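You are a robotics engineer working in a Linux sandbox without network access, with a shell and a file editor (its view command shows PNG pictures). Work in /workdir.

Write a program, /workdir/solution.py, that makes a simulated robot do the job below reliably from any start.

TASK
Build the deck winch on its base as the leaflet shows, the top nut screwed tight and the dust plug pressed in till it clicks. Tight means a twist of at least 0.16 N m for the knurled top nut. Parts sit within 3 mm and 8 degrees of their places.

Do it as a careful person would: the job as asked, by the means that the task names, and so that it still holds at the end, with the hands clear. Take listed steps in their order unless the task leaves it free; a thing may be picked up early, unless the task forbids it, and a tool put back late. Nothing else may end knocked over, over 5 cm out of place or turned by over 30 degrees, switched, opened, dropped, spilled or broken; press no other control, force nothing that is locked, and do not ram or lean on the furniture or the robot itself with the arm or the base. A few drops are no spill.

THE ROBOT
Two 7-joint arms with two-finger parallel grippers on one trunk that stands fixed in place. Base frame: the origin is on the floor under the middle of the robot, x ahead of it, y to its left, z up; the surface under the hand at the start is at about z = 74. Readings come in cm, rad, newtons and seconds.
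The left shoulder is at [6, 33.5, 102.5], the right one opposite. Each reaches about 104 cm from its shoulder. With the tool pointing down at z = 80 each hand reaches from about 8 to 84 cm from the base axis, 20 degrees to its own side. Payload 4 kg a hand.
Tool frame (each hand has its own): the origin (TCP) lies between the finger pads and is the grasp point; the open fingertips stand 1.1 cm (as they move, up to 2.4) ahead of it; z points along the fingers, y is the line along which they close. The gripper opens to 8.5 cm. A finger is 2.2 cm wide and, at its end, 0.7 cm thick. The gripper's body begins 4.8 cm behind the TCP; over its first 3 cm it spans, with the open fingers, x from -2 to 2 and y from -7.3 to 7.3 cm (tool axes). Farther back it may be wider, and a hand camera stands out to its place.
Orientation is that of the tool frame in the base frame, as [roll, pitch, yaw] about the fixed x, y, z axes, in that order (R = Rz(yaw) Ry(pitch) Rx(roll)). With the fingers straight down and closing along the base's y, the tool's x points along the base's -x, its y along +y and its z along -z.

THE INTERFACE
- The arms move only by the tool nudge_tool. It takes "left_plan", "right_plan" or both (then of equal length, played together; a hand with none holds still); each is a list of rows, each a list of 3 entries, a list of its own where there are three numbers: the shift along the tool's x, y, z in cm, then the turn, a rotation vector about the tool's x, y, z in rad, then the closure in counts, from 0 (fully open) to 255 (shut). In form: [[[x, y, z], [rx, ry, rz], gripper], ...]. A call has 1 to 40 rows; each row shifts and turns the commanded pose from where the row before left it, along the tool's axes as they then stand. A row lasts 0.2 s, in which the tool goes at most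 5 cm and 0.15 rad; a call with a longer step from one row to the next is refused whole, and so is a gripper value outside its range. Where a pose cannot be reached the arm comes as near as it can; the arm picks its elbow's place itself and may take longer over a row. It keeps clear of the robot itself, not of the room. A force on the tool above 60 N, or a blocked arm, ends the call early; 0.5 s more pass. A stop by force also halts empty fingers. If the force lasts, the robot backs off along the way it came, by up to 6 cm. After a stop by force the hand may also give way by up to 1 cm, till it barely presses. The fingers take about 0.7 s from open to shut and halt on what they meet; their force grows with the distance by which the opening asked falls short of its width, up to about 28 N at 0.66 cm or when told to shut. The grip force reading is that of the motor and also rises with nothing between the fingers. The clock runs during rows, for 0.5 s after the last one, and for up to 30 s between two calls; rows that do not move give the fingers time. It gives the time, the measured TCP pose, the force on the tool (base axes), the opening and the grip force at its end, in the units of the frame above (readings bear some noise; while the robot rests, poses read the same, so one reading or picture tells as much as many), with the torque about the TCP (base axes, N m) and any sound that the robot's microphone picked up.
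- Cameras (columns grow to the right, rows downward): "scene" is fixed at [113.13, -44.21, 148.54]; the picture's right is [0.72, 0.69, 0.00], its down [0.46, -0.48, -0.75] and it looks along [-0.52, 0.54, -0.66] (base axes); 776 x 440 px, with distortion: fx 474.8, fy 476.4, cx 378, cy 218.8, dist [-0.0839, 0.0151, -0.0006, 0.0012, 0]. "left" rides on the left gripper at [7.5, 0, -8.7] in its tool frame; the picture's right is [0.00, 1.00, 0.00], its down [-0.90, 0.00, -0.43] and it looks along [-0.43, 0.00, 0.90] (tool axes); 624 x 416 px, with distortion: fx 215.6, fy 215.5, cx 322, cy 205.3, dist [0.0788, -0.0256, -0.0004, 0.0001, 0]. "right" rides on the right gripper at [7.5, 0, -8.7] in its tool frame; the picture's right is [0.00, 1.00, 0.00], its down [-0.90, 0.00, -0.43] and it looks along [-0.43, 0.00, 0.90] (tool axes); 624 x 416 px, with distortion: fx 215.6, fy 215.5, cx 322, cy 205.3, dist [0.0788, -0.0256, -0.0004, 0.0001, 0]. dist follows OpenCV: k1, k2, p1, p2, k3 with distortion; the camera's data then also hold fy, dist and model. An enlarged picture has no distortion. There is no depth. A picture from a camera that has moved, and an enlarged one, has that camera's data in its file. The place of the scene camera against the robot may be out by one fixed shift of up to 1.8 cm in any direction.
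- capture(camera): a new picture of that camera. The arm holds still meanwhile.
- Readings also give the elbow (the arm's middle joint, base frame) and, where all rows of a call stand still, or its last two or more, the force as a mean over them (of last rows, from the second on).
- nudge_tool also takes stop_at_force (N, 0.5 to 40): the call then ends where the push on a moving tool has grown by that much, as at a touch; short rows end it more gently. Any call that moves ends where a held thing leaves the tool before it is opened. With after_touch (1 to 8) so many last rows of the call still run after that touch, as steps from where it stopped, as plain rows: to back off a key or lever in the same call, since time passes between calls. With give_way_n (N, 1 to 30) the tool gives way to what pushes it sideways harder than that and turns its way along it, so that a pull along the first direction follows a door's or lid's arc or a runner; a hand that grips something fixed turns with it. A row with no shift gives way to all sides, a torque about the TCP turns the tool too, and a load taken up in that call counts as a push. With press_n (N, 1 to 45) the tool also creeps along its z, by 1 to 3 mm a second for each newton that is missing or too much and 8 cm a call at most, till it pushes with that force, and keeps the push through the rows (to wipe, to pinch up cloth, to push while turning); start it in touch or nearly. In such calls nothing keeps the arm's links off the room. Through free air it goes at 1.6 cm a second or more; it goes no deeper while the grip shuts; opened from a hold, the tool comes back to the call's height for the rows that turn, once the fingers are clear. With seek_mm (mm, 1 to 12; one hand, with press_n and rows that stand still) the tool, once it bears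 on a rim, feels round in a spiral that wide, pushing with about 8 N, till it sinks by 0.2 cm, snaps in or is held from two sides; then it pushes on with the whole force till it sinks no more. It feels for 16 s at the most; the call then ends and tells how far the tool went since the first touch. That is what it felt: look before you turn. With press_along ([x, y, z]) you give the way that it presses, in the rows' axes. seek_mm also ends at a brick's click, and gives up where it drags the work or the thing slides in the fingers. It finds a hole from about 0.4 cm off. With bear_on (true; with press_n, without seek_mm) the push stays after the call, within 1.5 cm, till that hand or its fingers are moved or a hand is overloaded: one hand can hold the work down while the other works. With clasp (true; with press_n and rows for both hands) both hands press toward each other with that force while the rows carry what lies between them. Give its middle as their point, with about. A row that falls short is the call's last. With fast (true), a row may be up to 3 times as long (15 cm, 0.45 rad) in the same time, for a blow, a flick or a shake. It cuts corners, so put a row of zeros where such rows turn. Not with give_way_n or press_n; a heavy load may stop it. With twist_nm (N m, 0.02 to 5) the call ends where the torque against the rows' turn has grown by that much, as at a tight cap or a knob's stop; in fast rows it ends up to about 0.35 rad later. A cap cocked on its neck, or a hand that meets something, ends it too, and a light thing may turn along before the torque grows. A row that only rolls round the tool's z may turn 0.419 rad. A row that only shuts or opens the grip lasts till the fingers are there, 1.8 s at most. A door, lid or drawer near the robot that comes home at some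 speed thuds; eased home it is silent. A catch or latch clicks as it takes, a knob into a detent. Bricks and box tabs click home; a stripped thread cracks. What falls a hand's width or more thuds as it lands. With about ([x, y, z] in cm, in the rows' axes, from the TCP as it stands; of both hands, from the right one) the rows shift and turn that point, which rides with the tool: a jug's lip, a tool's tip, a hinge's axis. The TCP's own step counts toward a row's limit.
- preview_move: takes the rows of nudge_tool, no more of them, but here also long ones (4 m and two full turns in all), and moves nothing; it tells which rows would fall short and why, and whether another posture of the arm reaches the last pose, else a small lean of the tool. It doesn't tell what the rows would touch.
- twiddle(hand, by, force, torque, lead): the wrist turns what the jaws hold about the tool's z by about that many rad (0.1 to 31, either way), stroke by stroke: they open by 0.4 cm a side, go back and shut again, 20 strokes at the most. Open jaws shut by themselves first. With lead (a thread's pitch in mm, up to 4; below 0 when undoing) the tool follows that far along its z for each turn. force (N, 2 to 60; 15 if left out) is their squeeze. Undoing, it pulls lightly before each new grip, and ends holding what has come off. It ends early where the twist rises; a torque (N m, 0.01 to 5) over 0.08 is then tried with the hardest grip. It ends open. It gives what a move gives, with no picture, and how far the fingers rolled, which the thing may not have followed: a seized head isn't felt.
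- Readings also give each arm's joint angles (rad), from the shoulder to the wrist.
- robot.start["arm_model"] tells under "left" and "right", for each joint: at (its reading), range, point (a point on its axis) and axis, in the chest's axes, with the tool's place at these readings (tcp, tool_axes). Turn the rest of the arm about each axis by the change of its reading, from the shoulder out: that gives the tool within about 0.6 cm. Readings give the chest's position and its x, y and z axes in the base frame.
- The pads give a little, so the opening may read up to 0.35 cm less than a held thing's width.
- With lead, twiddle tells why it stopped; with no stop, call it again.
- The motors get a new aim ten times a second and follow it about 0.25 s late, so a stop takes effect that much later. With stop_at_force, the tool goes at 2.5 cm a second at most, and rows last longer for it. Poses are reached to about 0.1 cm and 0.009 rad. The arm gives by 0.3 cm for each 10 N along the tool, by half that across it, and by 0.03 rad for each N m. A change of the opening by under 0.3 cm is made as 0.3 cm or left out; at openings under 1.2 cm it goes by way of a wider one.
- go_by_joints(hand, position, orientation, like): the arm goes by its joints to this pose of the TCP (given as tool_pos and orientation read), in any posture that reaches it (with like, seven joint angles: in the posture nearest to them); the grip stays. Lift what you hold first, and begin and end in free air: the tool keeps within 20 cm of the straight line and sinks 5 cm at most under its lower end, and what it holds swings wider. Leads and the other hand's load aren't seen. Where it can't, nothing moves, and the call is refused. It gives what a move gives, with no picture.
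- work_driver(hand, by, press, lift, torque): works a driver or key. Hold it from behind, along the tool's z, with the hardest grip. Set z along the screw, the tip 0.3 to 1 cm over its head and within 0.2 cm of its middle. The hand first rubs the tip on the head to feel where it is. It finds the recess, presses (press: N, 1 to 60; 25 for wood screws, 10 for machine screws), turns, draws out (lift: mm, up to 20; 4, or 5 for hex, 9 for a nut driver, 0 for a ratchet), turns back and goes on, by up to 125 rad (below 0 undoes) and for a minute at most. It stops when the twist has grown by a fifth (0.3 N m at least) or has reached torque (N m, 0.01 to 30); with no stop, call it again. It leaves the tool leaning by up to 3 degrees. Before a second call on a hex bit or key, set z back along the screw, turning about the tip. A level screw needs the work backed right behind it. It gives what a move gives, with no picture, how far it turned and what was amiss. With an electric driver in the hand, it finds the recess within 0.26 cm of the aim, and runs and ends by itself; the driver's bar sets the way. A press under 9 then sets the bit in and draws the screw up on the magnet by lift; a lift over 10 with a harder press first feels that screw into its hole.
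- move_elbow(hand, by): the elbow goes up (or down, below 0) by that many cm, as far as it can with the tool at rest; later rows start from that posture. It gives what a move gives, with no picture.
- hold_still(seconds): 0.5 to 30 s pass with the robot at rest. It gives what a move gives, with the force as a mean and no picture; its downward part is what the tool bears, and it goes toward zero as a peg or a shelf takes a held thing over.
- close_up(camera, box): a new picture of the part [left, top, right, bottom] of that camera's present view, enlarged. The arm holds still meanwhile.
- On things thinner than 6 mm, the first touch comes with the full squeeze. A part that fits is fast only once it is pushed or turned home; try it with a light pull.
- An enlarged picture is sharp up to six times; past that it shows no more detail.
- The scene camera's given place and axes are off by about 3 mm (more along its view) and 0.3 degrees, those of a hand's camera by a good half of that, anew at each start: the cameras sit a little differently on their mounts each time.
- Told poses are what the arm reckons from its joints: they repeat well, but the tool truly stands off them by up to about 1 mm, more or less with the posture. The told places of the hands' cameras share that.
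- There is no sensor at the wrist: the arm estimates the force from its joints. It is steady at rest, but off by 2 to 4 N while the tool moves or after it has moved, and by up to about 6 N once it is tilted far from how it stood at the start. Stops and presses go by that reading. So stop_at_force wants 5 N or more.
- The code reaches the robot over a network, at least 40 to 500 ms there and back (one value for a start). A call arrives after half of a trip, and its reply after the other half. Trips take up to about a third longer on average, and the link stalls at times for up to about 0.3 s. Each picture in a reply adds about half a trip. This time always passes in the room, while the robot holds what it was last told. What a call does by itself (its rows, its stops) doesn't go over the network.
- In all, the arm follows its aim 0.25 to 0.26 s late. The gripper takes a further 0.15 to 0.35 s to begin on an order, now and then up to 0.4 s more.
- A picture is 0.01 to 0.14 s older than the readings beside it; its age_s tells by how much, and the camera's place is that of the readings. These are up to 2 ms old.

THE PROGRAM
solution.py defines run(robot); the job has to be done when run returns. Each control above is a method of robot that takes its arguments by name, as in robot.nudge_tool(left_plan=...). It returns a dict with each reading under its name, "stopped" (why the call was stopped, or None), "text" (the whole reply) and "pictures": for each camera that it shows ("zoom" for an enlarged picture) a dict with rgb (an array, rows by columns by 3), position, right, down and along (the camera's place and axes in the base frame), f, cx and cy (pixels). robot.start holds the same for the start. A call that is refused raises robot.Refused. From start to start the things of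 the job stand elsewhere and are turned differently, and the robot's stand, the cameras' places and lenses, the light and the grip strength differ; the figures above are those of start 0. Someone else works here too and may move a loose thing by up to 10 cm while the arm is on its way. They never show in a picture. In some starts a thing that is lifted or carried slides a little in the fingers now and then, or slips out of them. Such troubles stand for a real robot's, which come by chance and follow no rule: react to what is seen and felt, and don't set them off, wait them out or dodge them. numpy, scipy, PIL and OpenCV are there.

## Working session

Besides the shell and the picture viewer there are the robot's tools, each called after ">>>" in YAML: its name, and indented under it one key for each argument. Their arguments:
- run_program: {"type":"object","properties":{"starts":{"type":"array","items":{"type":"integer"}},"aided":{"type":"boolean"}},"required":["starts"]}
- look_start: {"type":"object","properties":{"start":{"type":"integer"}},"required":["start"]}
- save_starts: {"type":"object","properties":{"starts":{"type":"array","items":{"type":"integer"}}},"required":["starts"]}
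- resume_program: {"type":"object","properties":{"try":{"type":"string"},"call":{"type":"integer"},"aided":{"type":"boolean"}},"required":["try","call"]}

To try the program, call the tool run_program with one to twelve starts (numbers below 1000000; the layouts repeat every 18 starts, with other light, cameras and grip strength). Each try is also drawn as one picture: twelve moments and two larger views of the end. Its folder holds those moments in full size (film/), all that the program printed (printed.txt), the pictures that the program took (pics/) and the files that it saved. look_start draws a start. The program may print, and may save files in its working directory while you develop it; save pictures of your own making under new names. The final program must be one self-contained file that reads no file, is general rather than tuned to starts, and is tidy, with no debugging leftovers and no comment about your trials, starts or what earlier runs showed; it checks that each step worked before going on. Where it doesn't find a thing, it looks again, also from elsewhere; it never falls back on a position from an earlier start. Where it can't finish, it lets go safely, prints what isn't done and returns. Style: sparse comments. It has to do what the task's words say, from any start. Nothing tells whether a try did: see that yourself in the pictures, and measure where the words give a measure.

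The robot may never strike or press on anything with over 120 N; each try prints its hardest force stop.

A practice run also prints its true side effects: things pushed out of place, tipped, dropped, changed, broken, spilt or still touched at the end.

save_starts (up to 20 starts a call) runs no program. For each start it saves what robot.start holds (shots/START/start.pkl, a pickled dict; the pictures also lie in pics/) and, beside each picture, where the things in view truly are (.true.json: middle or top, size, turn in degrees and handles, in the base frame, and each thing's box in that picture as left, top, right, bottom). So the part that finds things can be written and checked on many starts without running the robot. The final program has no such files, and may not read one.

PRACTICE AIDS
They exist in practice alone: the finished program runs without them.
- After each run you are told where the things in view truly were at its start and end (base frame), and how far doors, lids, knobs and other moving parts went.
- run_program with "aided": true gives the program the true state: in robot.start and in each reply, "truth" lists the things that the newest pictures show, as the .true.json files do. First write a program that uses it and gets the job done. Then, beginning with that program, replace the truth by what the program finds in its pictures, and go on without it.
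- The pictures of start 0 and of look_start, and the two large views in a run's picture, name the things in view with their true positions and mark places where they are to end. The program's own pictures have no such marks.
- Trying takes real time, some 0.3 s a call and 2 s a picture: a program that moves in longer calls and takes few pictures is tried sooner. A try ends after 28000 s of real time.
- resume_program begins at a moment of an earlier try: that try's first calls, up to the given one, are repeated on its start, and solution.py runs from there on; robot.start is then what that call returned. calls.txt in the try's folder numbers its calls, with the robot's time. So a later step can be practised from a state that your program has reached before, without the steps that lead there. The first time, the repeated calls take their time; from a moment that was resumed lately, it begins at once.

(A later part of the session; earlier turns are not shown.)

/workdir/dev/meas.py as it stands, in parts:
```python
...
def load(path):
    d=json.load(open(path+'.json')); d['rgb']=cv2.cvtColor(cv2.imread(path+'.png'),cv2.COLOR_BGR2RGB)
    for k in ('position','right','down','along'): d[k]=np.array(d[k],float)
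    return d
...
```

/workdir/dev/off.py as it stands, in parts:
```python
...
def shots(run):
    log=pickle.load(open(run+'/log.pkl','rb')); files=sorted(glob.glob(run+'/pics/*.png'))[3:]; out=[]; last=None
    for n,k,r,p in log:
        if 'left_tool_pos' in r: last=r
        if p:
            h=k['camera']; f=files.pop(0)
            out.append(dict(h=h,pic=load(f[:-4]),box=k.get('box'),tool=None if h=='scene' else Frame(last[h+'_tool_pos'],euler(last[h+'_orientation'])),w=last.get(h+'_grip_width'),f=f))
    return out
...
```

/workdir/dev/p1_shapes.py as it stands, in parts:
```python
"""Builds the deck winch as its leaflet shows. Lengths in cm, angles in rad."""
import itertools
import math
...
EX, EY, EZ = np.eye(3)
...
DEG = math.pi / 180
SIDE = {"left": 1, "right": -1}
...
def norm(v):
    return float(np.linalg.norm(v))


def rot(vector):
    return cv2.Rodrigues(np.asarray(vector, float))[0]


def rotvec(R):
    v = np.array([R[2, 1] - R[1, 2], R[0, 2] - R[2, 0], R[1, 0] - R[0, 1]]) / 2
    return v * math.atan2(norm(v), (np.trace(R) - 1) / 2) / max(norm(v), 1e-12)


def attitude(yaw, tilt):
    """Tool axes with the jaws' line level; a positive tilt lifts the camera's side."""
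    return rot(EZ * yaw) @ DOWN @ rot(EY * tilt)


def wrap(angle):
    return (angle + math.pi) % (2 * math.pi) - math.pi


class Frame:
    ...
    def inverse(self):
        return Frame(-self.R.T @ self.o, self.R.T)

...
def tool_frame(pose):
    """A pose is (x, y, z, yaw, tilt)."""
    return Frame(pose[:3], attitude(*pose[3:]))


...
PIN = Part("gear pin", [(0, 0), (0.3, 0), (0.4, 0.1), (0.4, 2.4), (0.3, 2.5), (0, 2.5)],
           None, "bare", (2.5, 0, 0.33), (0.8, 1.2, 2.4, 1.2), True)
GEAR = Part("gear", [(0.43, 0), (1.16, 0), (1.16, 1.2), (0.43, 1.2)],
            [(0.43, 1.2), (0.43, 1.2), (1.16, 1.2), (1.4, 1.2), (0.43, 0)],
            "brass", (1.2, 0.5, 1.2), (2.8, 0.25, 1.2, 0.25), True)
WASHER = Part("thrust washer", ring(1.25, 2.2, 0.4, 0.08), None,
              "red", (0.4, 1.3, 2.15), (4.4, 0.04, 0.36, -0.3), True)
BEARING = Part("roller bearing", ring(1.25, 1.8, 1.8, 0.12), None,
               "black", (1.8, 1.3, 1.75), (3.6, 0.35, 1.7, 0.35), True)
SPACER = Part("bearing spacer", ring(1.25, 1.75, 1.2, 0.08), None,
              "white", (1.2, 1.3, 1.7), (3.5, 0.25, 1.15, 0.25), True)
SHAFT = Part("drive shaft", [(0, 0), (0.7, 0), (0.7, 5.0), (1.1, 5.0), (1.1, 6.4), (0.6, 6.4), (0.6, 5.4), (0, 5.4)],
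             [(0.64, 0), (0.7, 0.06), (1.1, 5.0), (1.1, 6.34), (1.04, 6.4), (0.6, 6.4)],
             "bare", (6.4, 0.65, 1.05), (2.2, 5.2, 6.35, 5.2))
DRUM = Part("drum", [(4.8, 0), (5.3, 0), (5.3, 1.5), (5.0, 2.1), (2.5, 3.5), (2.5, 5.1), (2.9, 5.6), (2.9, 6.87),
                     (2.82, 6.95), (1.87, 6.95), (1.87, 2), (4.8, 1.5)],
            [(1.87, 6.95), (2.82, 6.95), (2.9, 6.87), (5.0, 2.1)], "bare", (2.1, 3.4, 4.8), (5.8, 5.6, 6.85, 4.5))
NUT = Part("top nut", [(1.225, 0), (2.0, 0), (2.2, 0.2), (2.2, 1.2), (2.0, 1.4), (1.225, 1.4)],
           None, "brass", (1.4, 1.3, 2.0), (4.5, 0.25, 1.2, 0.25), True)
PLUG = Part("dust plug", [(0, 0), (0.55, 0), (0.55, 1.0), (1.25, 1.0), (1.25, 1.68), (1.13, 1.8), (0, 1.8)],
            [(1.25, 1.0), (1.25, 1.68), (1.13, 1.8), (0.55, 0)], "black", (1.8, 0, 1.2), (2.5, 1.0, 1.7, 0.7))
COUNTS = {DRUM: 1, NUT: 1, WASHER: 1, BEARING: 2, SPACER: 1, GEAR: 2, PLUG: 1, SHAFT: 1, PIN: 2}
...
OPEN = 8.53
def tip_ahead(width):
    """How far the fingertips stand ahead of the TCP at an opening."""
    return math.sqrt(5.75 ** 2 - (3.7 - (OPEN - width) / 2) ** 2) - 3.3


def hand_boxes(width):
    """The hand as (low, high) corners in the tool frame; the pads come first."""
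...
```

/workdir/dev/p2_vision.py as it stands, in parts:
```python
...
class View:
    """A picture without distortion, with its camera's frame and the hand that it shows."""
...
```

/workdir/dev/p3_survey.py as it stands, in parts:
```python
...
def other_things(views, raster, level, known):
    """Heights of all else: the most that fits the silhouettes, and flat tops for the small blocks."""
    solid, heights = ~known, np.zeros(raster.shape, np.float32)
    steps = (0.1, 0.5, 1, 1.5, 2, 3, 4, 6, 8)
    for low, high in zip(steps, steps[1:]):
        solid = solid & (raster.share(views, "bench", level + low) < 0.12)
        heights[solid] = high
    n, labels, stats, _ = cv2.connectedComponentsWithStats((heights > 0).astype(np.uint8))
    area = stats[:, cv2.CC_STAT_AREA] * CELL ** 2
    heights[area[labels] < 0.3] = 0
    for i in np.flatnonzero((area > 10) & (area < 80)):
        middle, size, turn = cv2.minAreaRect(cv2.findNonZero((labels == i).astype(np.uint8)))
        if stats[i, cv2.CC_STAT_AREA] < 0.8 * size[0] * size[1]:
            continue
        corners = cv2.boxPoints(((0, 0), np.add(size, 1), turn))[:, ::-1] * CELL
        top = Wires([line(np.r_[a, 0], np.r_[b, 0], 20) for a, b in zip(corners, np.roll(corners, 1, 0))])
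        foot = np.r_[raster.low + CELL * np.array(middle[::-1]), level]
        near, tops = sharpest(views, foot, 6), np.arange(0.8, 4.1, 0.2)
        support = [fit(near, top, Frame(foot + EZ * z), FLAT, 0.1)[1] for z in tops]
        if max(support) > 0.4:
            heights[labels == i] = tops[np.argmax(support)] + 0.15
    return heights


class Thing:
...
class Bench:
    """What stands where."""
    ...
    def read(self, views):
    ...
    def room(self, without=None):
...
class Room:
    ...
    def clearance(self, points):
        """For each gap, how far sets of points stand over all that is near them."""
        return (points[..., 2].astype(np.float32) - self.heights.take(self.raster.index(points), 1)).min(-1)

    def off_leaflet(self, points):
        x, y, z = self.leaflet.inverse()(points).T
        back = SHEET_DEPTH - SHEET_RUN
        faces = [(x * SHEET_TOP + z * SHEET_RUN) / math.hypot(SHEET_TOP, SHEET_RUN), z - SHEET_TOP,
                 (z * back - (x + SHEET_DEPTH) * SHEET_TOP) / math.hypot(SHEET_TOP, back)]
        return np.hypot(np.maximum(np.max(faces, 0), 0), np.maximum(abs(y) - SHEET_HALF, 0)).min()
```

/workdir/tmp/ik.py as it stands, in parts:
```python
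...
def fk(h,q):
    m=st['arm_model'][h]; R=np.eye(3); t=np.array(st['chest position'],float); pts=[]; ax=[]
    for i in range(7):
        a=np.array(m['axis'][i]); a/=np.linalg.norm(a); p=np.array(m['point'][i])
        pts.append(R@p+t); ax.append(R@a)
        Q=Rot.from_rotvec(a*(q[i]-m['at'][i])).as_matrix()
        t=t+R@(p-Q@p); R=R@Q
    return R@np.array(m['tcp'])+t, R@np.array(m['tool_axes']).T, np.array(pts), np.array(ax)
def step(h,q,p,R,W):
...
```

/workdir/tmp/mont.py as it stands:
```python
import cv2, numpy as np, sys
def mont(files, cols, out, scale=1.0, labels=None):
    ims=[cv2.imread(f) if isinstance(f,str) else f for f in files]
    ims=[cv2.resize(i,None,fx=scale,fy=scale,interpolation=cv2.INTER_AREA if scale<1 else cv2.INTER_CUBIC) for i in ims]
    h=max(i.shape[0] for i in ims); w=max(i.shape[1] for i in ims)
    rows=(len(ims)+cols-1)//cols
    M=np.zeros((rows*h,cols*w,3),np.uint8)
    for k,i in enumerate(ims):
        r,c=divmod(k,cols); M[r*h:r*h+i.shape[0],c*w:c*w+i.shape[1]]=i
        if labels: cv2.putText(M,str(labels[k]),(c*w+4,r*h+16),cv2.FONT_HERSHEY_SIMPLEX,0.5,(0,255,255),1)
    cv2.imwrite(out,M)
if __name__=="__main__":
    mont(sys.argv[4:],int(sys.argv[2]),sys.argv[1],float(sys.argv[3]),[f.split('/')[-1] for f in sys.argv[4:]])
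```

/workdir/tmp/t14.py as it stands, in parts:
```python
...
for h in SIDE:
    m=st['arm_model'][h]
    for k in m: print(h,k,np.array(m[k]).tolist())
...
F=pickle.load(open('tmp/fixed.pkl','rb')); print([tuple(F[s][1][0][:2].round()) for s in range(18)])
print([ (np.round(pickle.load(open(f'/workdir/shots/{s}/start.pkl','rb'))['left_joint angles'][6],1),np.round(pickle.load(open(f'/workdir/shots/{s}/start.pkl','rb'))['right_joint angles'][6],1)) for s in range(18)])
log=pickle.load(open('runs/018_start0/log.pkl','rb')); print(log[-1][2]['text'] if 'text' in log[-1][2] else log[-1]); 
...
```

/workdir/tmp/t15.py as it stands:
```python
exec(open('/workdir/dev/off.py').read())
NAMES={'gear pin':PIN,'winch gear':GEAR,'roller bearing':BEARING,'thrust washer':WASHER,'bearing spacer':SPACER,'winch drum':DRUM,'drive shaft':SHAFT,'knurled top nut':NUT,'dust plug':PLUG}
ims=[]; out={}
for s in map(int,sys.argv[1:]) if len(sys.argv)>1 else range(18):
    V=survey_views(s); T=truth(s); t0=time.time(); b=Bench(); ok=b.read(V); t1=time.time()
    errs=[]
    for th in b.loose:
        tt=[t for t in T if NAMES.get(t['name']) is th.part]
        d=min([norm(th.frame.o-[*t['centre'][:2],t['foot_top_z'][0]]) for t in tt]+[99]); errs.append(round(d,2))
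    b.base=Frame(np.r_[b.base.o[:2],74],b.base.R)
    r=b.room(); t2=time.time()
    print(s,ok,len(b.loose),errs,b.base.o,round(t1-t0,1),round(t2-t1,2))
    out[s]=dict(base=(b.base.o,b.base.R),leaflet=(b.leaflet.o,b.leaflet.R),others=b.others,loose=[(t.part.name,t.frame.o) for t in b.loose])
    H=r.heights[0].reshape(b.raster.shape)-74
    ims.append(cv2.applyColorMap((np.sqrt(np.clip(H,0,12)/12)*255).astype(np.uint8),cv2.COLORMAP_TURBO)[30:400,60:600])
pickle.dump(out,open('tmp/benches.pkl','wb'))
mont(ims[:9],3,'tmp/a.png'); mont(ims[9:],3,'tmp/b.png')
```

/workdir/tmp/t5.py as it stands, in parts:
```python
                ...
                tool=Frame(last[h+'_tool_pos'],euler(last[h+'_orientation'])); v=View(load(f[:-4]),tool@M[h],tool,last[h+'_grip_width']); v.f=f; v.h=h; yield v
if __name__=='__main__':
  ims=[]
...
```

View /workdir/tmp/b.png

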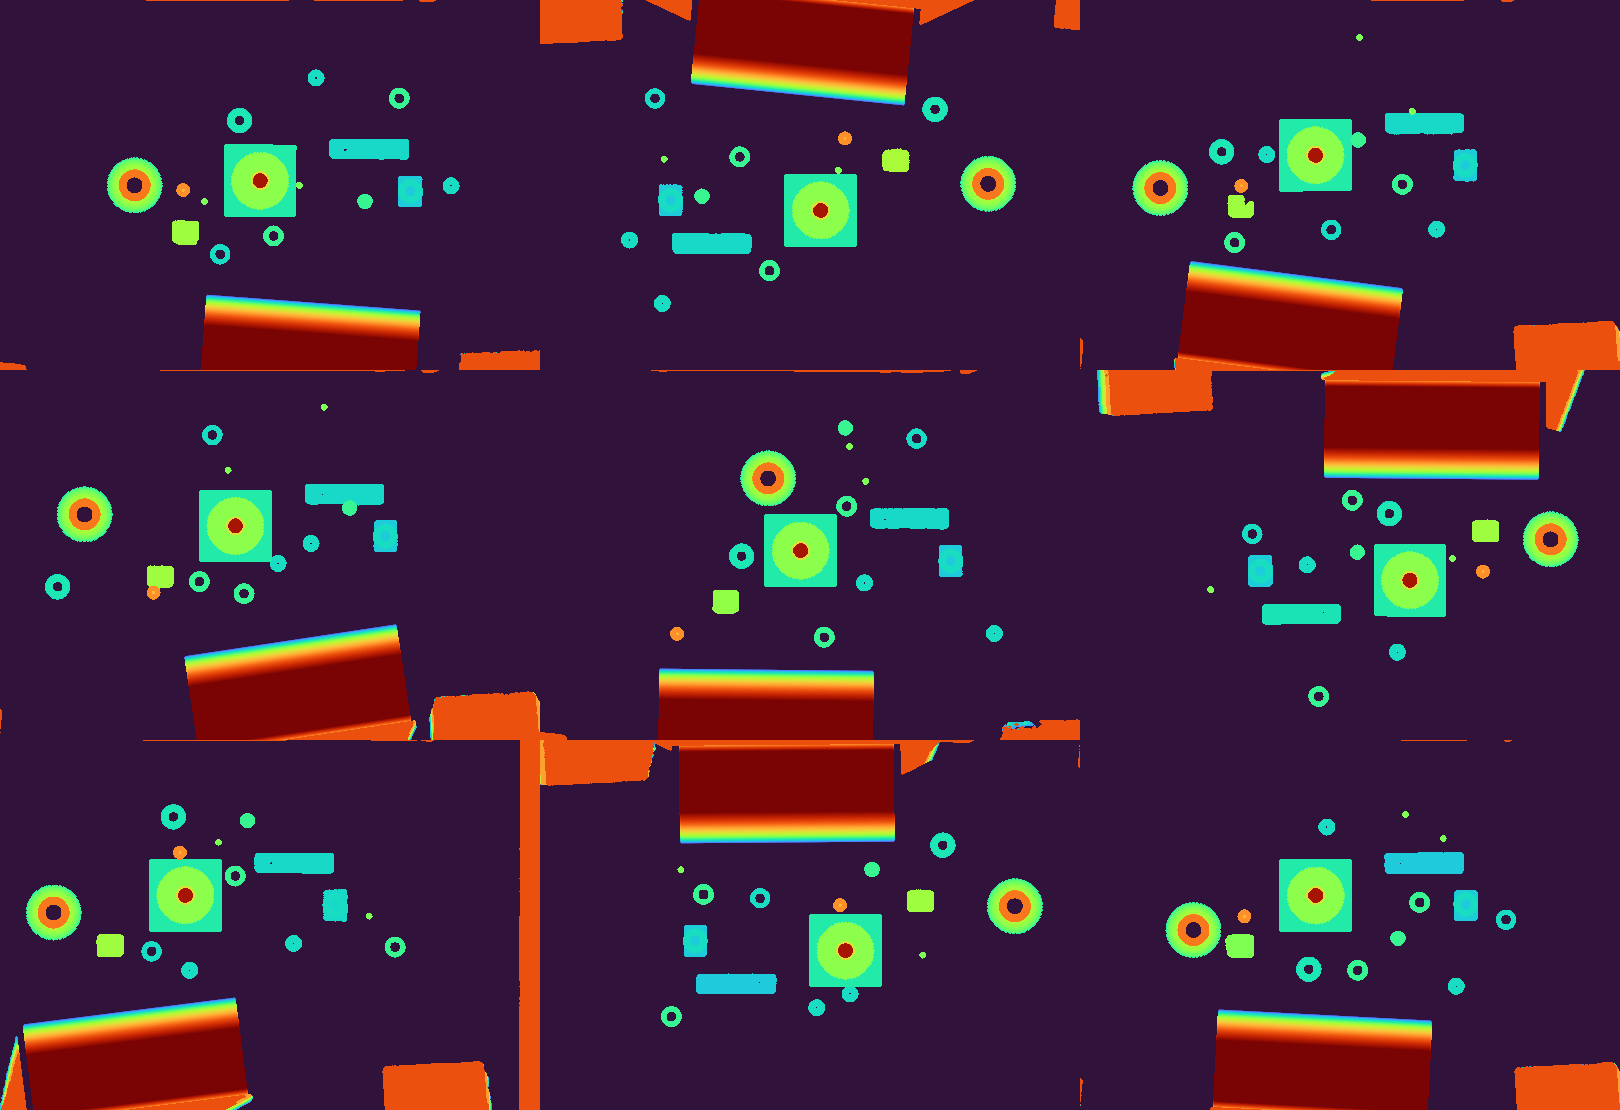

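```bash
cd /workdir
python3 - <<'E'
s=open('dev/p3_survey.py').read()
s=s.replace('''            heights[labels == i] = tops[np.argmax(support)] + 0.15
''','''            outline = np.round(cv2.boxPoints((middle, size, turn))).astype(np.int32)
            cv2.fillConvexPoly(heights, outline, tops[np.argmax(support)] + 0.15)
''')
open('dev/p3_survey.py','w').write(s)
E
cat > dev/p4_plan.py <<'E'


# ---------------------------------------------------------------- planning

SLACK = 1.0
TRAVEL = 8.0
STRETCH = 71.8
YAWS = np.arange(0, 360, 15) * DEG


def hand_points(boxes, pad_gap, gap):
    """Points on the faces of the hand's boxes."""
    points = []
    for i, (low, high) in enumerate(boxes):
        step = pad_gap if i < 2 else gap if i < 14 else 1.3
        grow = 0.4 * (i >= 16)
        axes = [np.linspace(a - grow, b + grow, math.ceil((b - a + 2 * grow) / step) + 1) for a, b in zip(low, high)]
        grid = np.stack(np.meshgrid(*axes, indexing="ij"), 3)
        skin = np.ones(grid.shape[:3], bool)
        skin[1:-1, 1:-1, 1:-1] = False
        points.append(grid[skin])
    return np.concatenate(points)


@functools.lru_cache(None)
def underside(width, tilt):
    """The lowest points of a tilted hand about its TCP, as it shuts on or lets go of that width."""
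    boxes, shut = hand_boxes(width + SLACK), hand_boxes(width)
    boxes[:14, 1, 2], boxes[8:14] = shut[:14, 1, 2], shut[8:14]
    points = hand_points(boxes, 0.4, 0.7) @ attitude(0, tilt).T
    points = points[np.argsort(points[:, 2])]
    cell = np.where(points[:, 2:] < 3, 0.2, 0.7)
    return points[np.unique(np.round(points[:, :2] / cell) * cell, axis=0, return_index=True)[1]]


class Grip:
    """A way to hold a part: the tool's tilt and the TCP's offset from the foot while the part stands upright."""

    def __init__(self, part, tilt, offset, cost=0.0):
        self.part, self.tilt, self.offset, self.cost = part, tilt, np.array(offset, float), cost

    def pose(self, foot, yaw, lean=0.0):
        return np.r_[foot + rot(EZ * yaw) @ rot(EY * lean) @ self.offset, yaw, self.tilt + lean]

    def held(self):
        """The part's frame in the tool's."""
        return Frame(self.offset, attitude(0, self.tilt)).inverse()


@functools.lru_cache(None)
def grips(part):
    """The part's axis crosses the pads' front edge `aside` from its middle, at the height `end`."""
    found, (low, high) = [], part.band
    for tilt in np.array([-60, -48, -36, -24, -12, 0, 12, 24, 33, 41, 48, 60]) * DEG:
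        R = attitude(0, tilt)
        for aside, end in itertools.product((-0.7, -0.35, 0, 0.35, 0.7), part.pad_end + np.array([0, 0.2, 0.4, 0.65, 1])):
            z = np.linspace(low, high, 20)
            x = aside + (z - end) * math.sin(tilt)
            met = (z >= end - 1e-6) & (abs(x) < 0.95)
            if met.mean() > 0.3:
                cost = (4 * (1 - met.mean()) + 1.5 * abs(x[met].mean()) + (tilt / 0.7) ** 2 + end - part.pad_end)
                found.append(Grip(part, tilt, EZ * end - R @ [aside, 0, tip_ahead(part.width)], cost))
    return found


def stances(part, frame):
    """A part's place as (foot, yaws of the jaws, lean), in each way that it can be read."""
    axis = frame.R[:, 2]
    if axis[2] > 0.95:
        return [(frame.o, YAWS, 0.0)]
    if axis[2] < -0.95:
        return [(frame.o, YAWS, lean) for lean in (-math.pi, math.pi)]
    ends = [(frame.o, axis)] + [(frame.o + axis * part.height, -axis)] * part.two_way
    return [(foot, np.array([math.atan2(s * a[1], s * a[0])]), s * math.acos(a[2])) for foot, a in ends for s in (-1, 1)]


def free_poses(room, grip, places):
    """The poses of a grip at a place in which the hand touches nothing else, and what their tightness costs."""
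    poses, costs = np.zeros((0, 5)), np.zeros(0)
    for foot, yaws, lean in places:
        tilt = round(grip.tilt + lean, 2)
        if abs(tilt) > 65 * DEG:
            continue
        offset = rot(EY * lean) @ grip.offset
        x, y, z = np.r_[[offset], underside(grip.part.width, tilt) + offset].T
        c, s = np.cos(yaws)[:, None], np.sin(yaws)[:, None]
        points = np.stack([c * x - s * y, s * x + c * y, 0 * c + z], 2) + foot
        gaps = (room.clearance(points[:, 1:]) > np.array([[0.07], [0.12], [0.16], [0.16]])).sum(0)
        poses = np.r_[poses, np.c_[points[:, 0], yaws, 0 * yaws + grip.tilt + lean][gaps > 0]]
        costs = np.r_[costs, np.array([0, 3.0, 1.0, 0.3, 0])[gaps[gaps > 0]]]
    return poses, costs


class Chain:
    """An arm's kinematics."""

    def __init__(self, start, name):
        model = start["arm_model"][name]
        self.chest = Frame(start["chest position"], np.array(start["chest axes"], float).T)
        self.at, self.points = np.array(model["at"], float), np.array(model["point"], float)
        self.axes = np.array([np.array(a) / norm(a) for a in model["axis"]])
        self.tool = Frame(model["tcp"], np.array(model["tool_axes"], float).T)
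        self.low, self.high = np.array(model["range"], float).T
        self.shoulder, self.hand = self.chest(self.points[1]), norm(self.points[5] - self.tool.o)
        self.spin = -np.sign(self.axes[6] @ self.tool.R[:, 2])

    def forward(self, joints):
        R, o, points, axes = self.chest.R, self.chest.o, [], []
        for point, axis, turn in zip(self.points, self.axes, joints - self.at):
            points.append(R @ point + o)
            axes.append(R @ axis)
            R = R @ rot(axis * turn)
            o = points[-1] - R @ point
        return Frame(o, R) @ self.tool, np.array(points), np.array(axes)

    def span(self, poses):
        """The distance from shoulder to wrist that poses ask for."""
        yaw, tilt = poses[..., 3], poses[..., 4]
        back = np.stack([np.cos(yaw) * np.sin(tilt), np.sin(yaw) * np.sin(tilt), np.cos(tilt)], -1)
        return np.linalg.norm(poses[..., :3] + self.hand * back - self.shoulder, axis=-1)

    def track(self, joints, poses, room):
        """The joints after following poses; None where a joint runs out or the arm nears the leaflet."""
        if self.span(poses[1:]).max() > STRETCH:
            return None
        for pose in resample(poses, 3.0, 0.15, False):
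            goal = tool_frame(pose)
            for _ in range(2):
                tool, points, axes = self.forward(joints)
                J = np.r_[np.cross(axes, tool.o - points).T / 100, axes.T]
                miss = np.r_[(goal.o - tool.o) / 100, rotvec(goal.R @ tool.R.T)]
                joints = joints + J.T @ np.linalg.solve(J @ J.T + 1e-6 * np.eye(6), miss)
            links = np.concatenate([np.linspace(points[a], points[b], 8) for a, b in ((1, 3), (3, 5), (5, 6))])
            if (joints < self.low + 0.1).any() or (joints > self.high - 0.1).any() or room.off_leaflet(links) < 7:
                return None
        return joints


def resample(poses, step, turn, eased=True):
    """Poses along a path, its start left out, at most a step or a turn apart."""
    moves = np.diff(poses, axis=0)
    effort = np.maximum(np.linalg.norm(moves[:, :3], axis=1) / step, np.hypot(moves[:, 3], moves[:, 4]) / turn)
    done, n = np.r_[0, np.cumsum(effort + 1e-9)], math.ceil(effort.sum() + 1e-6) + 2 * eased
    pace = np.minimum(np.minimum(np.arange(n) + 1, n - np.arange(n)) / (3 if eased else 1), 1)
    return np.stack([np.interp(np.cumsum(pace) / pace.sum() * done[-1], done, column) for column in poses.T], 1)


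def raised(pose, by):
    return pose + [0, 0, by, 0, 0]


def bulk(width, grip=None):
    """Points of the hand and of what it holds, in the tool's frame."""
    points = hand_points(hand_boxes(width), 1.2, 1.6)
    return points if grip is None else np.r_[points, grip.held()(grip.part.cloud[::11])]


def safe_heights(room, points, poses):
    clouds = np.stack([tool_frame(pose)(points) for pose in poses])
    clear = np.minimum(room.clearance(clouds)[-1] - 1.0, clouds[..., 2].min(1) - room.level - TRAVEL)
    return poses[:, 2] - clear


def arch(room, points, corners):
    """Poses along a path at heights that clear all, without a dip."""
    poses = np.r_[corners[:1], resample(corners, 2.0, 0.15, False)]
    z = safe_heights(room, points, poses)
    z[[0, -1]] = np.maximum(z[[0, -1]], corners[[0, -1], 2])
    i = 0
    while i < len(z) - 1:
        k = i + 1 + np.argmax((z[i + 1:] - z[i]) / np.arange(1, len(z) - i))
        z[i:k + 1], i = np.linspace(z[i], z[k], k + 1 - i), k
    poses[:, 2] = z
    return poses


def route(chain, joints, room, points, start, goal, tries):
    """A way up from one pose, across and down to another, as (the poses across, the joints at the goal)."""
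    chance, ways = np.random.default_rng(0), []
    for attempt in range(tries):
        via = start + (goal - start) * np.clip(chance.uniform(-0.2, 1.2, 5), 0, 1)[[0, 0, 0, 3, 4]]
        via += chance.normal(size=5) * [6, 6, 0, 0, 0.25] * (attempt > tries / 4)
        poses = arch(room, points, np.array([start, via, goal] if attempt else [start, goal]))
        climb = poses[:, 2].max() - max(poses[0, 2], poses[-1, 2])
        if chain.span(poses).max() < STRETCH:
            ways.append((len(poses) + climb, attempt, poses))
        if attempt == tries - 1 or (attempt == 0 and climb < 7):
            for _, _, poses in sorted(ways)[:8]:
                end = chain.track(joints, np.r_[[start], poses, [goal]], room)
                if end is not None:
                    return poses, end
            ways = []
    return None


def options(arms, room, thing, place, lift):
    """Ways to take a thing and set it down at a place from `lift` above it, the best first."""
    found, source = [], stances(thing.part, thing.frame)
    for grip in grips(thing.part):
        picks, pick_costs = free_poses(room, grip, source)
        puts, put_costs = free_poses(room, grip, place) if len(picks) else (picks, pick_costs)
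        for arm in arms if len(puts) else ():
            (a, a_cost), (b, b_cost) = arm.judge(picks, TRAVEL), arm.judge(puts, lift)
            cost = ((pick_costs + a_cost + 0.15 * abs(a[:, 3] - arm.pose()[3]))[:, None] + put_costs + b_cost
                    + 0.3 * abs(a[:, 3:4] - b[:, 3]) + grip.cost + 0.3 * arm.parked)
            for i in np.argsort(cost.min(1))[:4]:
                j = cost[i].argmin()
                if cost[i, j] < 100:
                    found.append((cost[i, j], arm, grip, a[i], b[j]))
    return sorted(found, key=lambda option: option[0])


def best_carry(arms, room, thing, place, lift):
    """The best of those ways that the arm can follow, as (cost, arm, grip, pose to take it, pose to set it down)."""
    failed = []
    for option in options(arms, room, thing, place, lift):
        _, arm, grip, pick, put = option
        key = np.r_[SIDE[arm.name], pick[3:], put[3]]
        if any(norm(key - other) < 0.4 for other in failed):
            continue
        tries, width = 1 if len(failed) < 4 else 40, thing.part.width
        there = route(arm.chain, arm.joints(), room, bulk(width + SLACK), arm.pose(), pick, 40)
        if there and route(arm.chain, there[1], room, bulk(width, grip), pick, put, 40):
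            return option
        failed.append(key)
        if len(failed) > 14:
            break
    return None
E
sed -i 's/^import itertools/import functools\nimport itertools/' dev/p1_shapes.py
sed -i '/tries, width = 1 if/c\        width = thing.part.width' dev/p4_plan.py
cat > dev/p5_arm.py <<'E'


# ---------------------------------------------------------------- the arms

class Link:
    """The robot, with its latest readings."""

    def __init__(self, robot):
        self.robot, self.readings = robot, robot.start

    def call(self, control, **arguments):
        reply = getattr(self.robot, control)(**arguments)
        if "left_tool_pos" in reply:
            self.readings = reply
        return reply


class Arm:
    def __init__(self, link, name):
        self.link, self.name, self.side = link, name, SIDE[name]
        self.chain, self.lens = Chain(link.readings, name), link.readings["pictures"][name]
        self.mount = self.frame().inverse() @ View(self.lens).camera
        self.closure, self.parked, self.grip = 0, False, None
        self.turned = 0.0, self.joints()[6]
        self.mid_yaw = self.pose()[3] - self.chain.spin * self.joints()[6]

    def reading(self, key):
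        return self.link.readings[f"{self.name}_{key}"]

    def joints(self):
        return np.array(self.reading("joint angles"), float)

    def frame(self):
        roll, pitch, yaw = self.reading("orientation")
        return Frame(self.reading("tool_pos"), rot(EZ * yaw) @ rot(EY * pitch) @ rot(EX * roll))

    def pose(self):
        """The yaw counts whole turns, which the last joint tells."""
        frame, joint = self.frame(), self.joints()[6]
        guess = self.turned[0] + self.chain.spin * (joint - self.turned[1])
        self.turned = guess + wrap(math.atan2(-frame.R[0, 1], frame.R[1, 1]) - guess), joint
        return np.r_[frame.o, self.turned[0], math.atan2(frame.R[2, 0], -frame.R[2, 2])]

    def judge(self, poses, lift):
        """Poses with their yaws in this arm's range, and how awkward each is for it."""
        poses = poses.copy()
        off = wrap(poses[:, 3] - self.mid_yaw)
        poses[:, 3] = self.mid_yaw + off
        span = np.maximum(self.chain.span(poses), self.chain.span(raised(poses, lift)))
        across = -self.side * poses[:, 1]
        cost = (np.maximum(span - 66, 0) ** 2 / 20 + 3 * np.maximum(abs(off) - 2.3, 0) + np.maximum(across, 0) / 15
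                + np.maximum(42 - span, 0) / 4)
        return poses, cost + 1000 * ((span > STRETCH - 0.2) | (across > 28))
E
cat > tmp/mock.py <<'E'
exec(open('/workdir/dev/off.py').read())
PARTS={p.name:p for p in COUNTS}
def bench(s):
    d=pickle.load(open('/workdir/tmp/benches.pkl','rb'))[s]; b=Bench(); b.base=Frame(*d['base']); b.leaflet=Frame(*d['leaflet']); b.others=d['others']
    b.loose=[Thing(PARTS[n],Frame(o)) for n,o in d['loose']]; return b
class L:
    def __init__(s,st): s.readings=dict(st)
def put_arm(arm,q):
    f=arm.chain.forward(q)[0]; from scipy.spatial.transform import Rotation as Rot
    r=arm.link.readings; r[arm.name+'_joint angles']=q; r[arm.name+'_tool_pos']=f.o; r[arm.name+'_orientation']=Rot.from_matrix(f.R).as_euler('xyz'); arm.pose()
def swivel(arm):
    p=arm.chain.forward(arm.joints())[1]; u=(p[5]-p[1])/norm(p[5]-p[1]); e=p[3]-p[1]; e-=u*(e@u); up=EZ-u*u[2]; return round(math.degrees(math.atan2(np.cross(up,e)@u,up@e)))*-arm.side
STEPS=[(PIN,(0,3.1,1.7),1.6),(PIN,(0,-3.1,1.7),1.6),(GEAR,(0,3.1,2.7),2.1),(GEAR,(0,-3.1,2.7),2.1),(WASHER,(0,0,4.3),7.5),(BEARING,(0,0,4.7),7.1),(SPACER,(0,0,6.5),5.3),(BEARING,(0,0,7.7),4.1),(SHAFT,(0,0,5.8),6),(DRUM,(0,0,2.8),10.4),(NUT,(0,0,9.9),3.3),(PLUG,(0,0,11.4),1.8)]
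def park(arm): return np.array([42,47*arm.side,106,arm.side*60*DEG,0])
def go(arm,room,pts,goal):
    r=route(arm.chain,arm.joints(),room,pts,arm.pose(),goal,40)
    if r is None: print('   NO ROUTE',arm.name,arm.pose(),goal); return 0
    put_arm(arm,r[1]); return r[0][:,2].max()
if __name__=='__main__':
  for s in map(int,sys.argv[1:]) if len(sys.argv)>1 else range(18):
    b=bench(s); link=L(pickle.load(open(f'/workdir/shots/{s}/start.pkl','rb'))); arms=[Arm(link,h) for h in SIDE]
    for a in arms: go(a,b.room(),bulk(OPEN),park(a)); a.parked=True
    print('layout',s,b.base.o)
    for part,seat,lift in STEPS:
        t=time.time(); seat=b.base(seat); cands=[]
        for th in b.loose:
            if th.part is part:
                o=best_carry(arms,b.room(th),th,[(seat,YAWS,0.)],lift)
                if o: cands.append((o,th))
        if not cands:
            th=[t for t in b.loose if t.part is part][0]; print('  !!',part.name,th.frame.o,len(options(arms,b.room(th),th,[(seat,YAWS,0.)],lift)),round(time.time()-t,1))
        else:
            (c,arm,g,pick,put),th=min(cands,key=lambda a:a[0][0]); t=time.time()-t
            for a in arms:
                if a is not arm and not a.parked: go(a,b.room(),bulk(OPEN),park(a)); a.parked=True
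            arm.parked=False; room=b.room(th); z1=go(arm,room,bulk(part.width+1),pick); z2=go(arm,room,bulk(part.width,g),put)
            print(f"   {part.name[-7:]:7} {th.frame.o[:2].round()} {arm.name[0]} c{c:.1f} g{g.cost:.1f} tilt {g.tilt/DEG:.0f} yaw {pick[3]/DEG:.0f}>{put[3]/DEG:.0f} span {arm.chain.span(pick):.0f} {arm.chain.span(raised(put,lift)):.0f} z {z1:.0f} {z2:.0f} sw {swivel(arm)} t{t:.1f}")
        b.loose.remove(th); th.frame=Frame(seat); b.fitted.append(th)
E
python3 tmp/mock.py 0 1
```

```text
layout 0 [68.074 12.016 74.   ]
   ear pin [ 66. -10.] l c3.9 g1.3 tilt 12 yaw 135>90 span 67 64 z 106 90 sw 9 t0.5
   ear pin [60. 13.] l c5.6 g3.1 tilt 12 yaw 180>240 span 51 67 z 88 90 sw -35 t0.2
   gear    [56.  4.] l c1.6 g1.2 tilt -12 yaw 270>270 span 55 64 z 88 89 sw -29 t0.4
   gear    [ 61. -11.] l c3.8 g1.2 tilt 12 yaw 180>270 span 65 70 z 88 89 sw -42 t0.2
    washer [ 66. -18.] r c6.2 g1.1 tilt 33 yaw -180>-105 span 45 65 z 106 88 sw 26 t0.2
   bearing [57. 20.] l c3.5 g2.6 tilt -48 yaw 60>60 span 52 66 z 106 88 sw -7 t0.4
    spacer [ 83. -14.] r c4.2 g2.6 tilt 33 yaw -135>-135 span 65 61 z 106 89 sw 7 t0.2
   bearing [92.  4.] l c3.6 g2.6 tilt 48 yaw 165>165 span 67 42 z 106 88 sw 15 t0.2
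   e shaft [76. 14.] l c1.5 g1.2 tilt 12 yaw 165>165 span 66 62 z 88 94 sw -33 t0.3
   drum    [60. 45.] l c0.4 g0.1 tilt 12 yaw 165>165 span 50 63 z 89 94 sw -32 t0.3
   top nut [72. 23.] l c0.8 g0.0 tilt 0 yaw 105>105 span 66 68 z 89 90 sw -25 t0.2
   st plug [53. -1.] l c1.3 g0.0 tilt 0 yaw 105>105 span 59 68 z 90 90 sw -26 t0.3
layout 1 [56.994 -7.042 74.   ]
   ear pin [67.  7.] l c2.9 g1.1 tilt 0 yaw 75>75 span 67 64 z 106 89 sw 7 t0.4
   ear pin [49. -5.] r c5.4 g3.1 tilt 12 yaw -180>-105 span 46 53 z 106 90 sw 30 t0.2
   gear    [ 66. -15.] r c1.9 g1.0 tilt 0 yaw -210>-270 span 63 60 z 88 88 sw -2 t0.4
   gear    [73.  6.] r c3.7 g2.5 tilt 24 yaw -120>-90 span 66 53 z 85 89 sw 43 t0.2
    washer [59. 23.] r c4.9 g1.5 tilt 41 yaw -180>-105 span 65 47 z 88 88 sw 63 t0.2
   bearing [68. -6.] r c3.6 g0.4 tilt 12 yaw -165>-165 span 62 54 z 88 88 sw 31 t0.4
    spacer [ 45. -16.] r c0.3 g0.0 tilt 0 yaw -165>-165 span 44 60 z 88 88 sw 38 t0.1
   bearing [72. 29.] l c1.2 g0.0 tilt 0 yaw 60>60 span 66 67 z 106 88 sw 6 t0.2
   e shaft [ 58. -20.] r c0.3 g0.0 tilt 0 yaw -60>-60 span 55 62 z 106 93 sw 60 t0.3
   drum    [ 58. -34.] r c0.3 g0.0 tilt 0 yaw -60>-60 span 53 62 z 87 94 sw 59 t0.3
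   top nut [63. 10.] l c0.9 g0.0 tilt 0 yaw 60>60 span 61 68 z 106 90 sw 3 t0.2
   st plug [44. -6.] r c1.3 g0.0 tilt 0 yaw -60>-60 span 48 61 z 106 90 sw 55 t0.2
```

```bash
cd /workdir && python3 tmp/mock.py > tmp/mock.txt; grep -E "layout|!!|NO ROUTE| c([5-9]|1[0-9])\.[0-9]" tmp/mock.txt; echo; grep washer tmp/mock.txt | cut -c1-80
```

```text
layout 0 [68.074 12.016 74.   ]
   ear pin [60. 13.] l c5.6 g3.1 tilt 12 yaw 180>240 span 51 67 z 88 90 sw -35 t0.2
    washer [ 66. -18.] r c6.2 g1.1 tilt 33 yaw -180>-105 span 45 65 z 106 88 sw 26 t0.2
layout 1 [56.994 -7.042 74.   ]
   ear pin [49. -5.] r c5.4 g3.1 tilt 12 yaw -180>-105 span 46 53 z 106 90 sw 30 t0.2
layout 2 [67.952 12.112 74.   ]
   ear pin [66.  5.] l c5.3 g3.9 tilt 0 yaw 75>75 span 67 68 z 88 88 sw 15 t0.2
layout 3 [ 62.03  -12.032  74.   ]
    washer [64. 18.] l c6.2 g1.1 tilt 33 yaw 180>90 span 43 63 z 106 88 sw 42 t0.2
layout 4 [ 62.106 -12.027  74.   ]
    washer [63. 18.] l c6.2 g1.1 tilt 33 yaw 180>90 span 42 63 z 106 88 sw 22 t0.2
layout 5 [67.969 17.028 74.   ]
    washer [ 66. -13.] r c6.4 g0.8 tilt 33 yaw -180>-120 span 47 65 z 84 88 sw -16 t0.2
layout 6 [ 62.266 -11.975  74.   ]
  !! gear [64.001 30.701 74.   ] 0 0.4
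    washer [64. 18.] l c6.0 g2.3 tilt 33 yaw 180>120 span 43 57 z 106 88 sw 10 t0.2
layout 7 [ 61.947 -12.072  74.   ]
layout 8 [ 61.973 -12.006  74.   ]
   ear pin [ 54. -12.] r c5.5 g3.1 tilt 12 yaw -180>-90 span 47 58 z 106 90 sw 36 t0.2
layout 9 [62.04  -2.074 74.   ]
   ear pin [63.  6.] l c5.1 g1.1 tilt 0 yaw 90>255 span 63 69 z 106 89 sw -18 t0.2
    washer [64. 28.] l c5.4 g2.8 tilt 33 yaw 180>150 span 41 50 z 88 88 sw 1 t0.2
layout 10 [67.984  2.026 74.   ]
  !! gear [ 73.906 -36.193  74.   ] 0 0.6
    washer [ 66. -28.] r c5.4 g0.8 tilt 33 yaw -180>-120 span 43 58 z 84 88 sw 25 t0.2
layout 11 [56.946 -6.994 74.   ]
layout 12 [57.085 -7.004 74.   ]
    washer [59. 23.] r c6.6 g1.1 tilt 33 yaw -180>-105 span 67 49 z 88 88 sw 44 t0.2
layout 13 [62.027 -1.973 74.   ]
  !! gear [78.61  36.748 74.   ] 120 0.9
layout 14 [67.959 11.888 74.   ]
   gear    [82.  9.] l c5.2 g2.5 tilt 24 yaw 165>255 span 67 70 z 88 89 sw -7 t0.2
    washer [ 66. -18.] r c6.5 g0.8 tilt 33 yaw -180>-120 span 45 62 z 106 88 sw 15 t0.2
layout 15 [ 56.954 -17.011  74.   ]
    washer [59. 13.] r c5.9 g1.1 tilt 33 yaw -180>-255 span 58 59 z 88 88 sw -26 t0.2
layout 16 [68.017  7.001 74.   ]
  !! gear [76.683  7.911 74.   ] 0 0.3
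layout 17 [57.006 -6.962 74.   ]

    washer [ 66. -18.] r c6.2 g1.1 tilt 33 yaw -180>-105 span 45 65 z 106 88 sw 
    washer [59. 23.] r c4.9 g1.5 tilt 41 yaw -180>-105 span 65 47 z 88 88 sw 63 
    washer [ 66. -18.] r c4.5 g1.5 tilt 41 yaw -180>-105 span 42 62 z 106 88 sw 
    washer [64. 18.] l c6.2 g1.1 tilt 33 yaw 180>90 span 43 63 z 106 88 sw 42 t0
    washer [63. 18.] l c6.2 g1.1 tilt 33 yaw 180>90 span 42 63 z 106 88 sw 22 t0
    washer [ 66. -13.] r c6.4 g0.8 tilt 33 yaw -180>-120 span 47 65 z 84 88 sw -
    washer [64. 18.] l c6.0 g2.3 tilt 33 yaw 180>120 span 43 57 z 106 88 sw 10 t
    washer [64. 18.] r c4.6 g1.5 tilt 41 yaw -180>-105 span 63 51 z 88 88 sw 66 
    washer [64. 18.] r c4.5 g1.5 tilt 41 yaw -180>-120 span 63 46 z 87 88 sw 40 
    washer [64. 28.] l c5.4 g2.8 tilt 33 yaw 180>150 span 41 50 z 88 88 sw 1 t0.
    washer [ 66. -28.] r c5.4 g0.8 tilt 33 yaw -180>-120 span 43 58 z 84 88 sw 2
    washer [59. 23.] r c4.9 g1.5 tilt 41 yaw -180>-105 span 65 47 z 88 88 sw 67 
    washer [59. 23.] r c6.6 g1.1 tilt 33 yaw -180>-105 span 67 49 z 88 88 sw 44 
    washer [64. 28.] l c3.9 g1.2 tilt 33 yaw 180>120 span 41 53 z 84 88 sw 26 t0
    washer [ 66. -18.] r c6.5 g0.8 tilt 33 yaw -180>-120 span 45 62 z 106 88 sw 
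    washer [59. 13.] r c5.9 g1.1 tilt 33 yaw -180>-255 span 58 59 z 88 88 sw -26
    washer [ 66. -23.] r c4.5 g1.2 tilt 33 yaw -180>-120 span 44 60 z 106 88 sw 
    washer [59. 23.] l c4.6 g1.6 tilt 24 yaw 180>120 span 41 55 z 88 88 sw 35 t0
```

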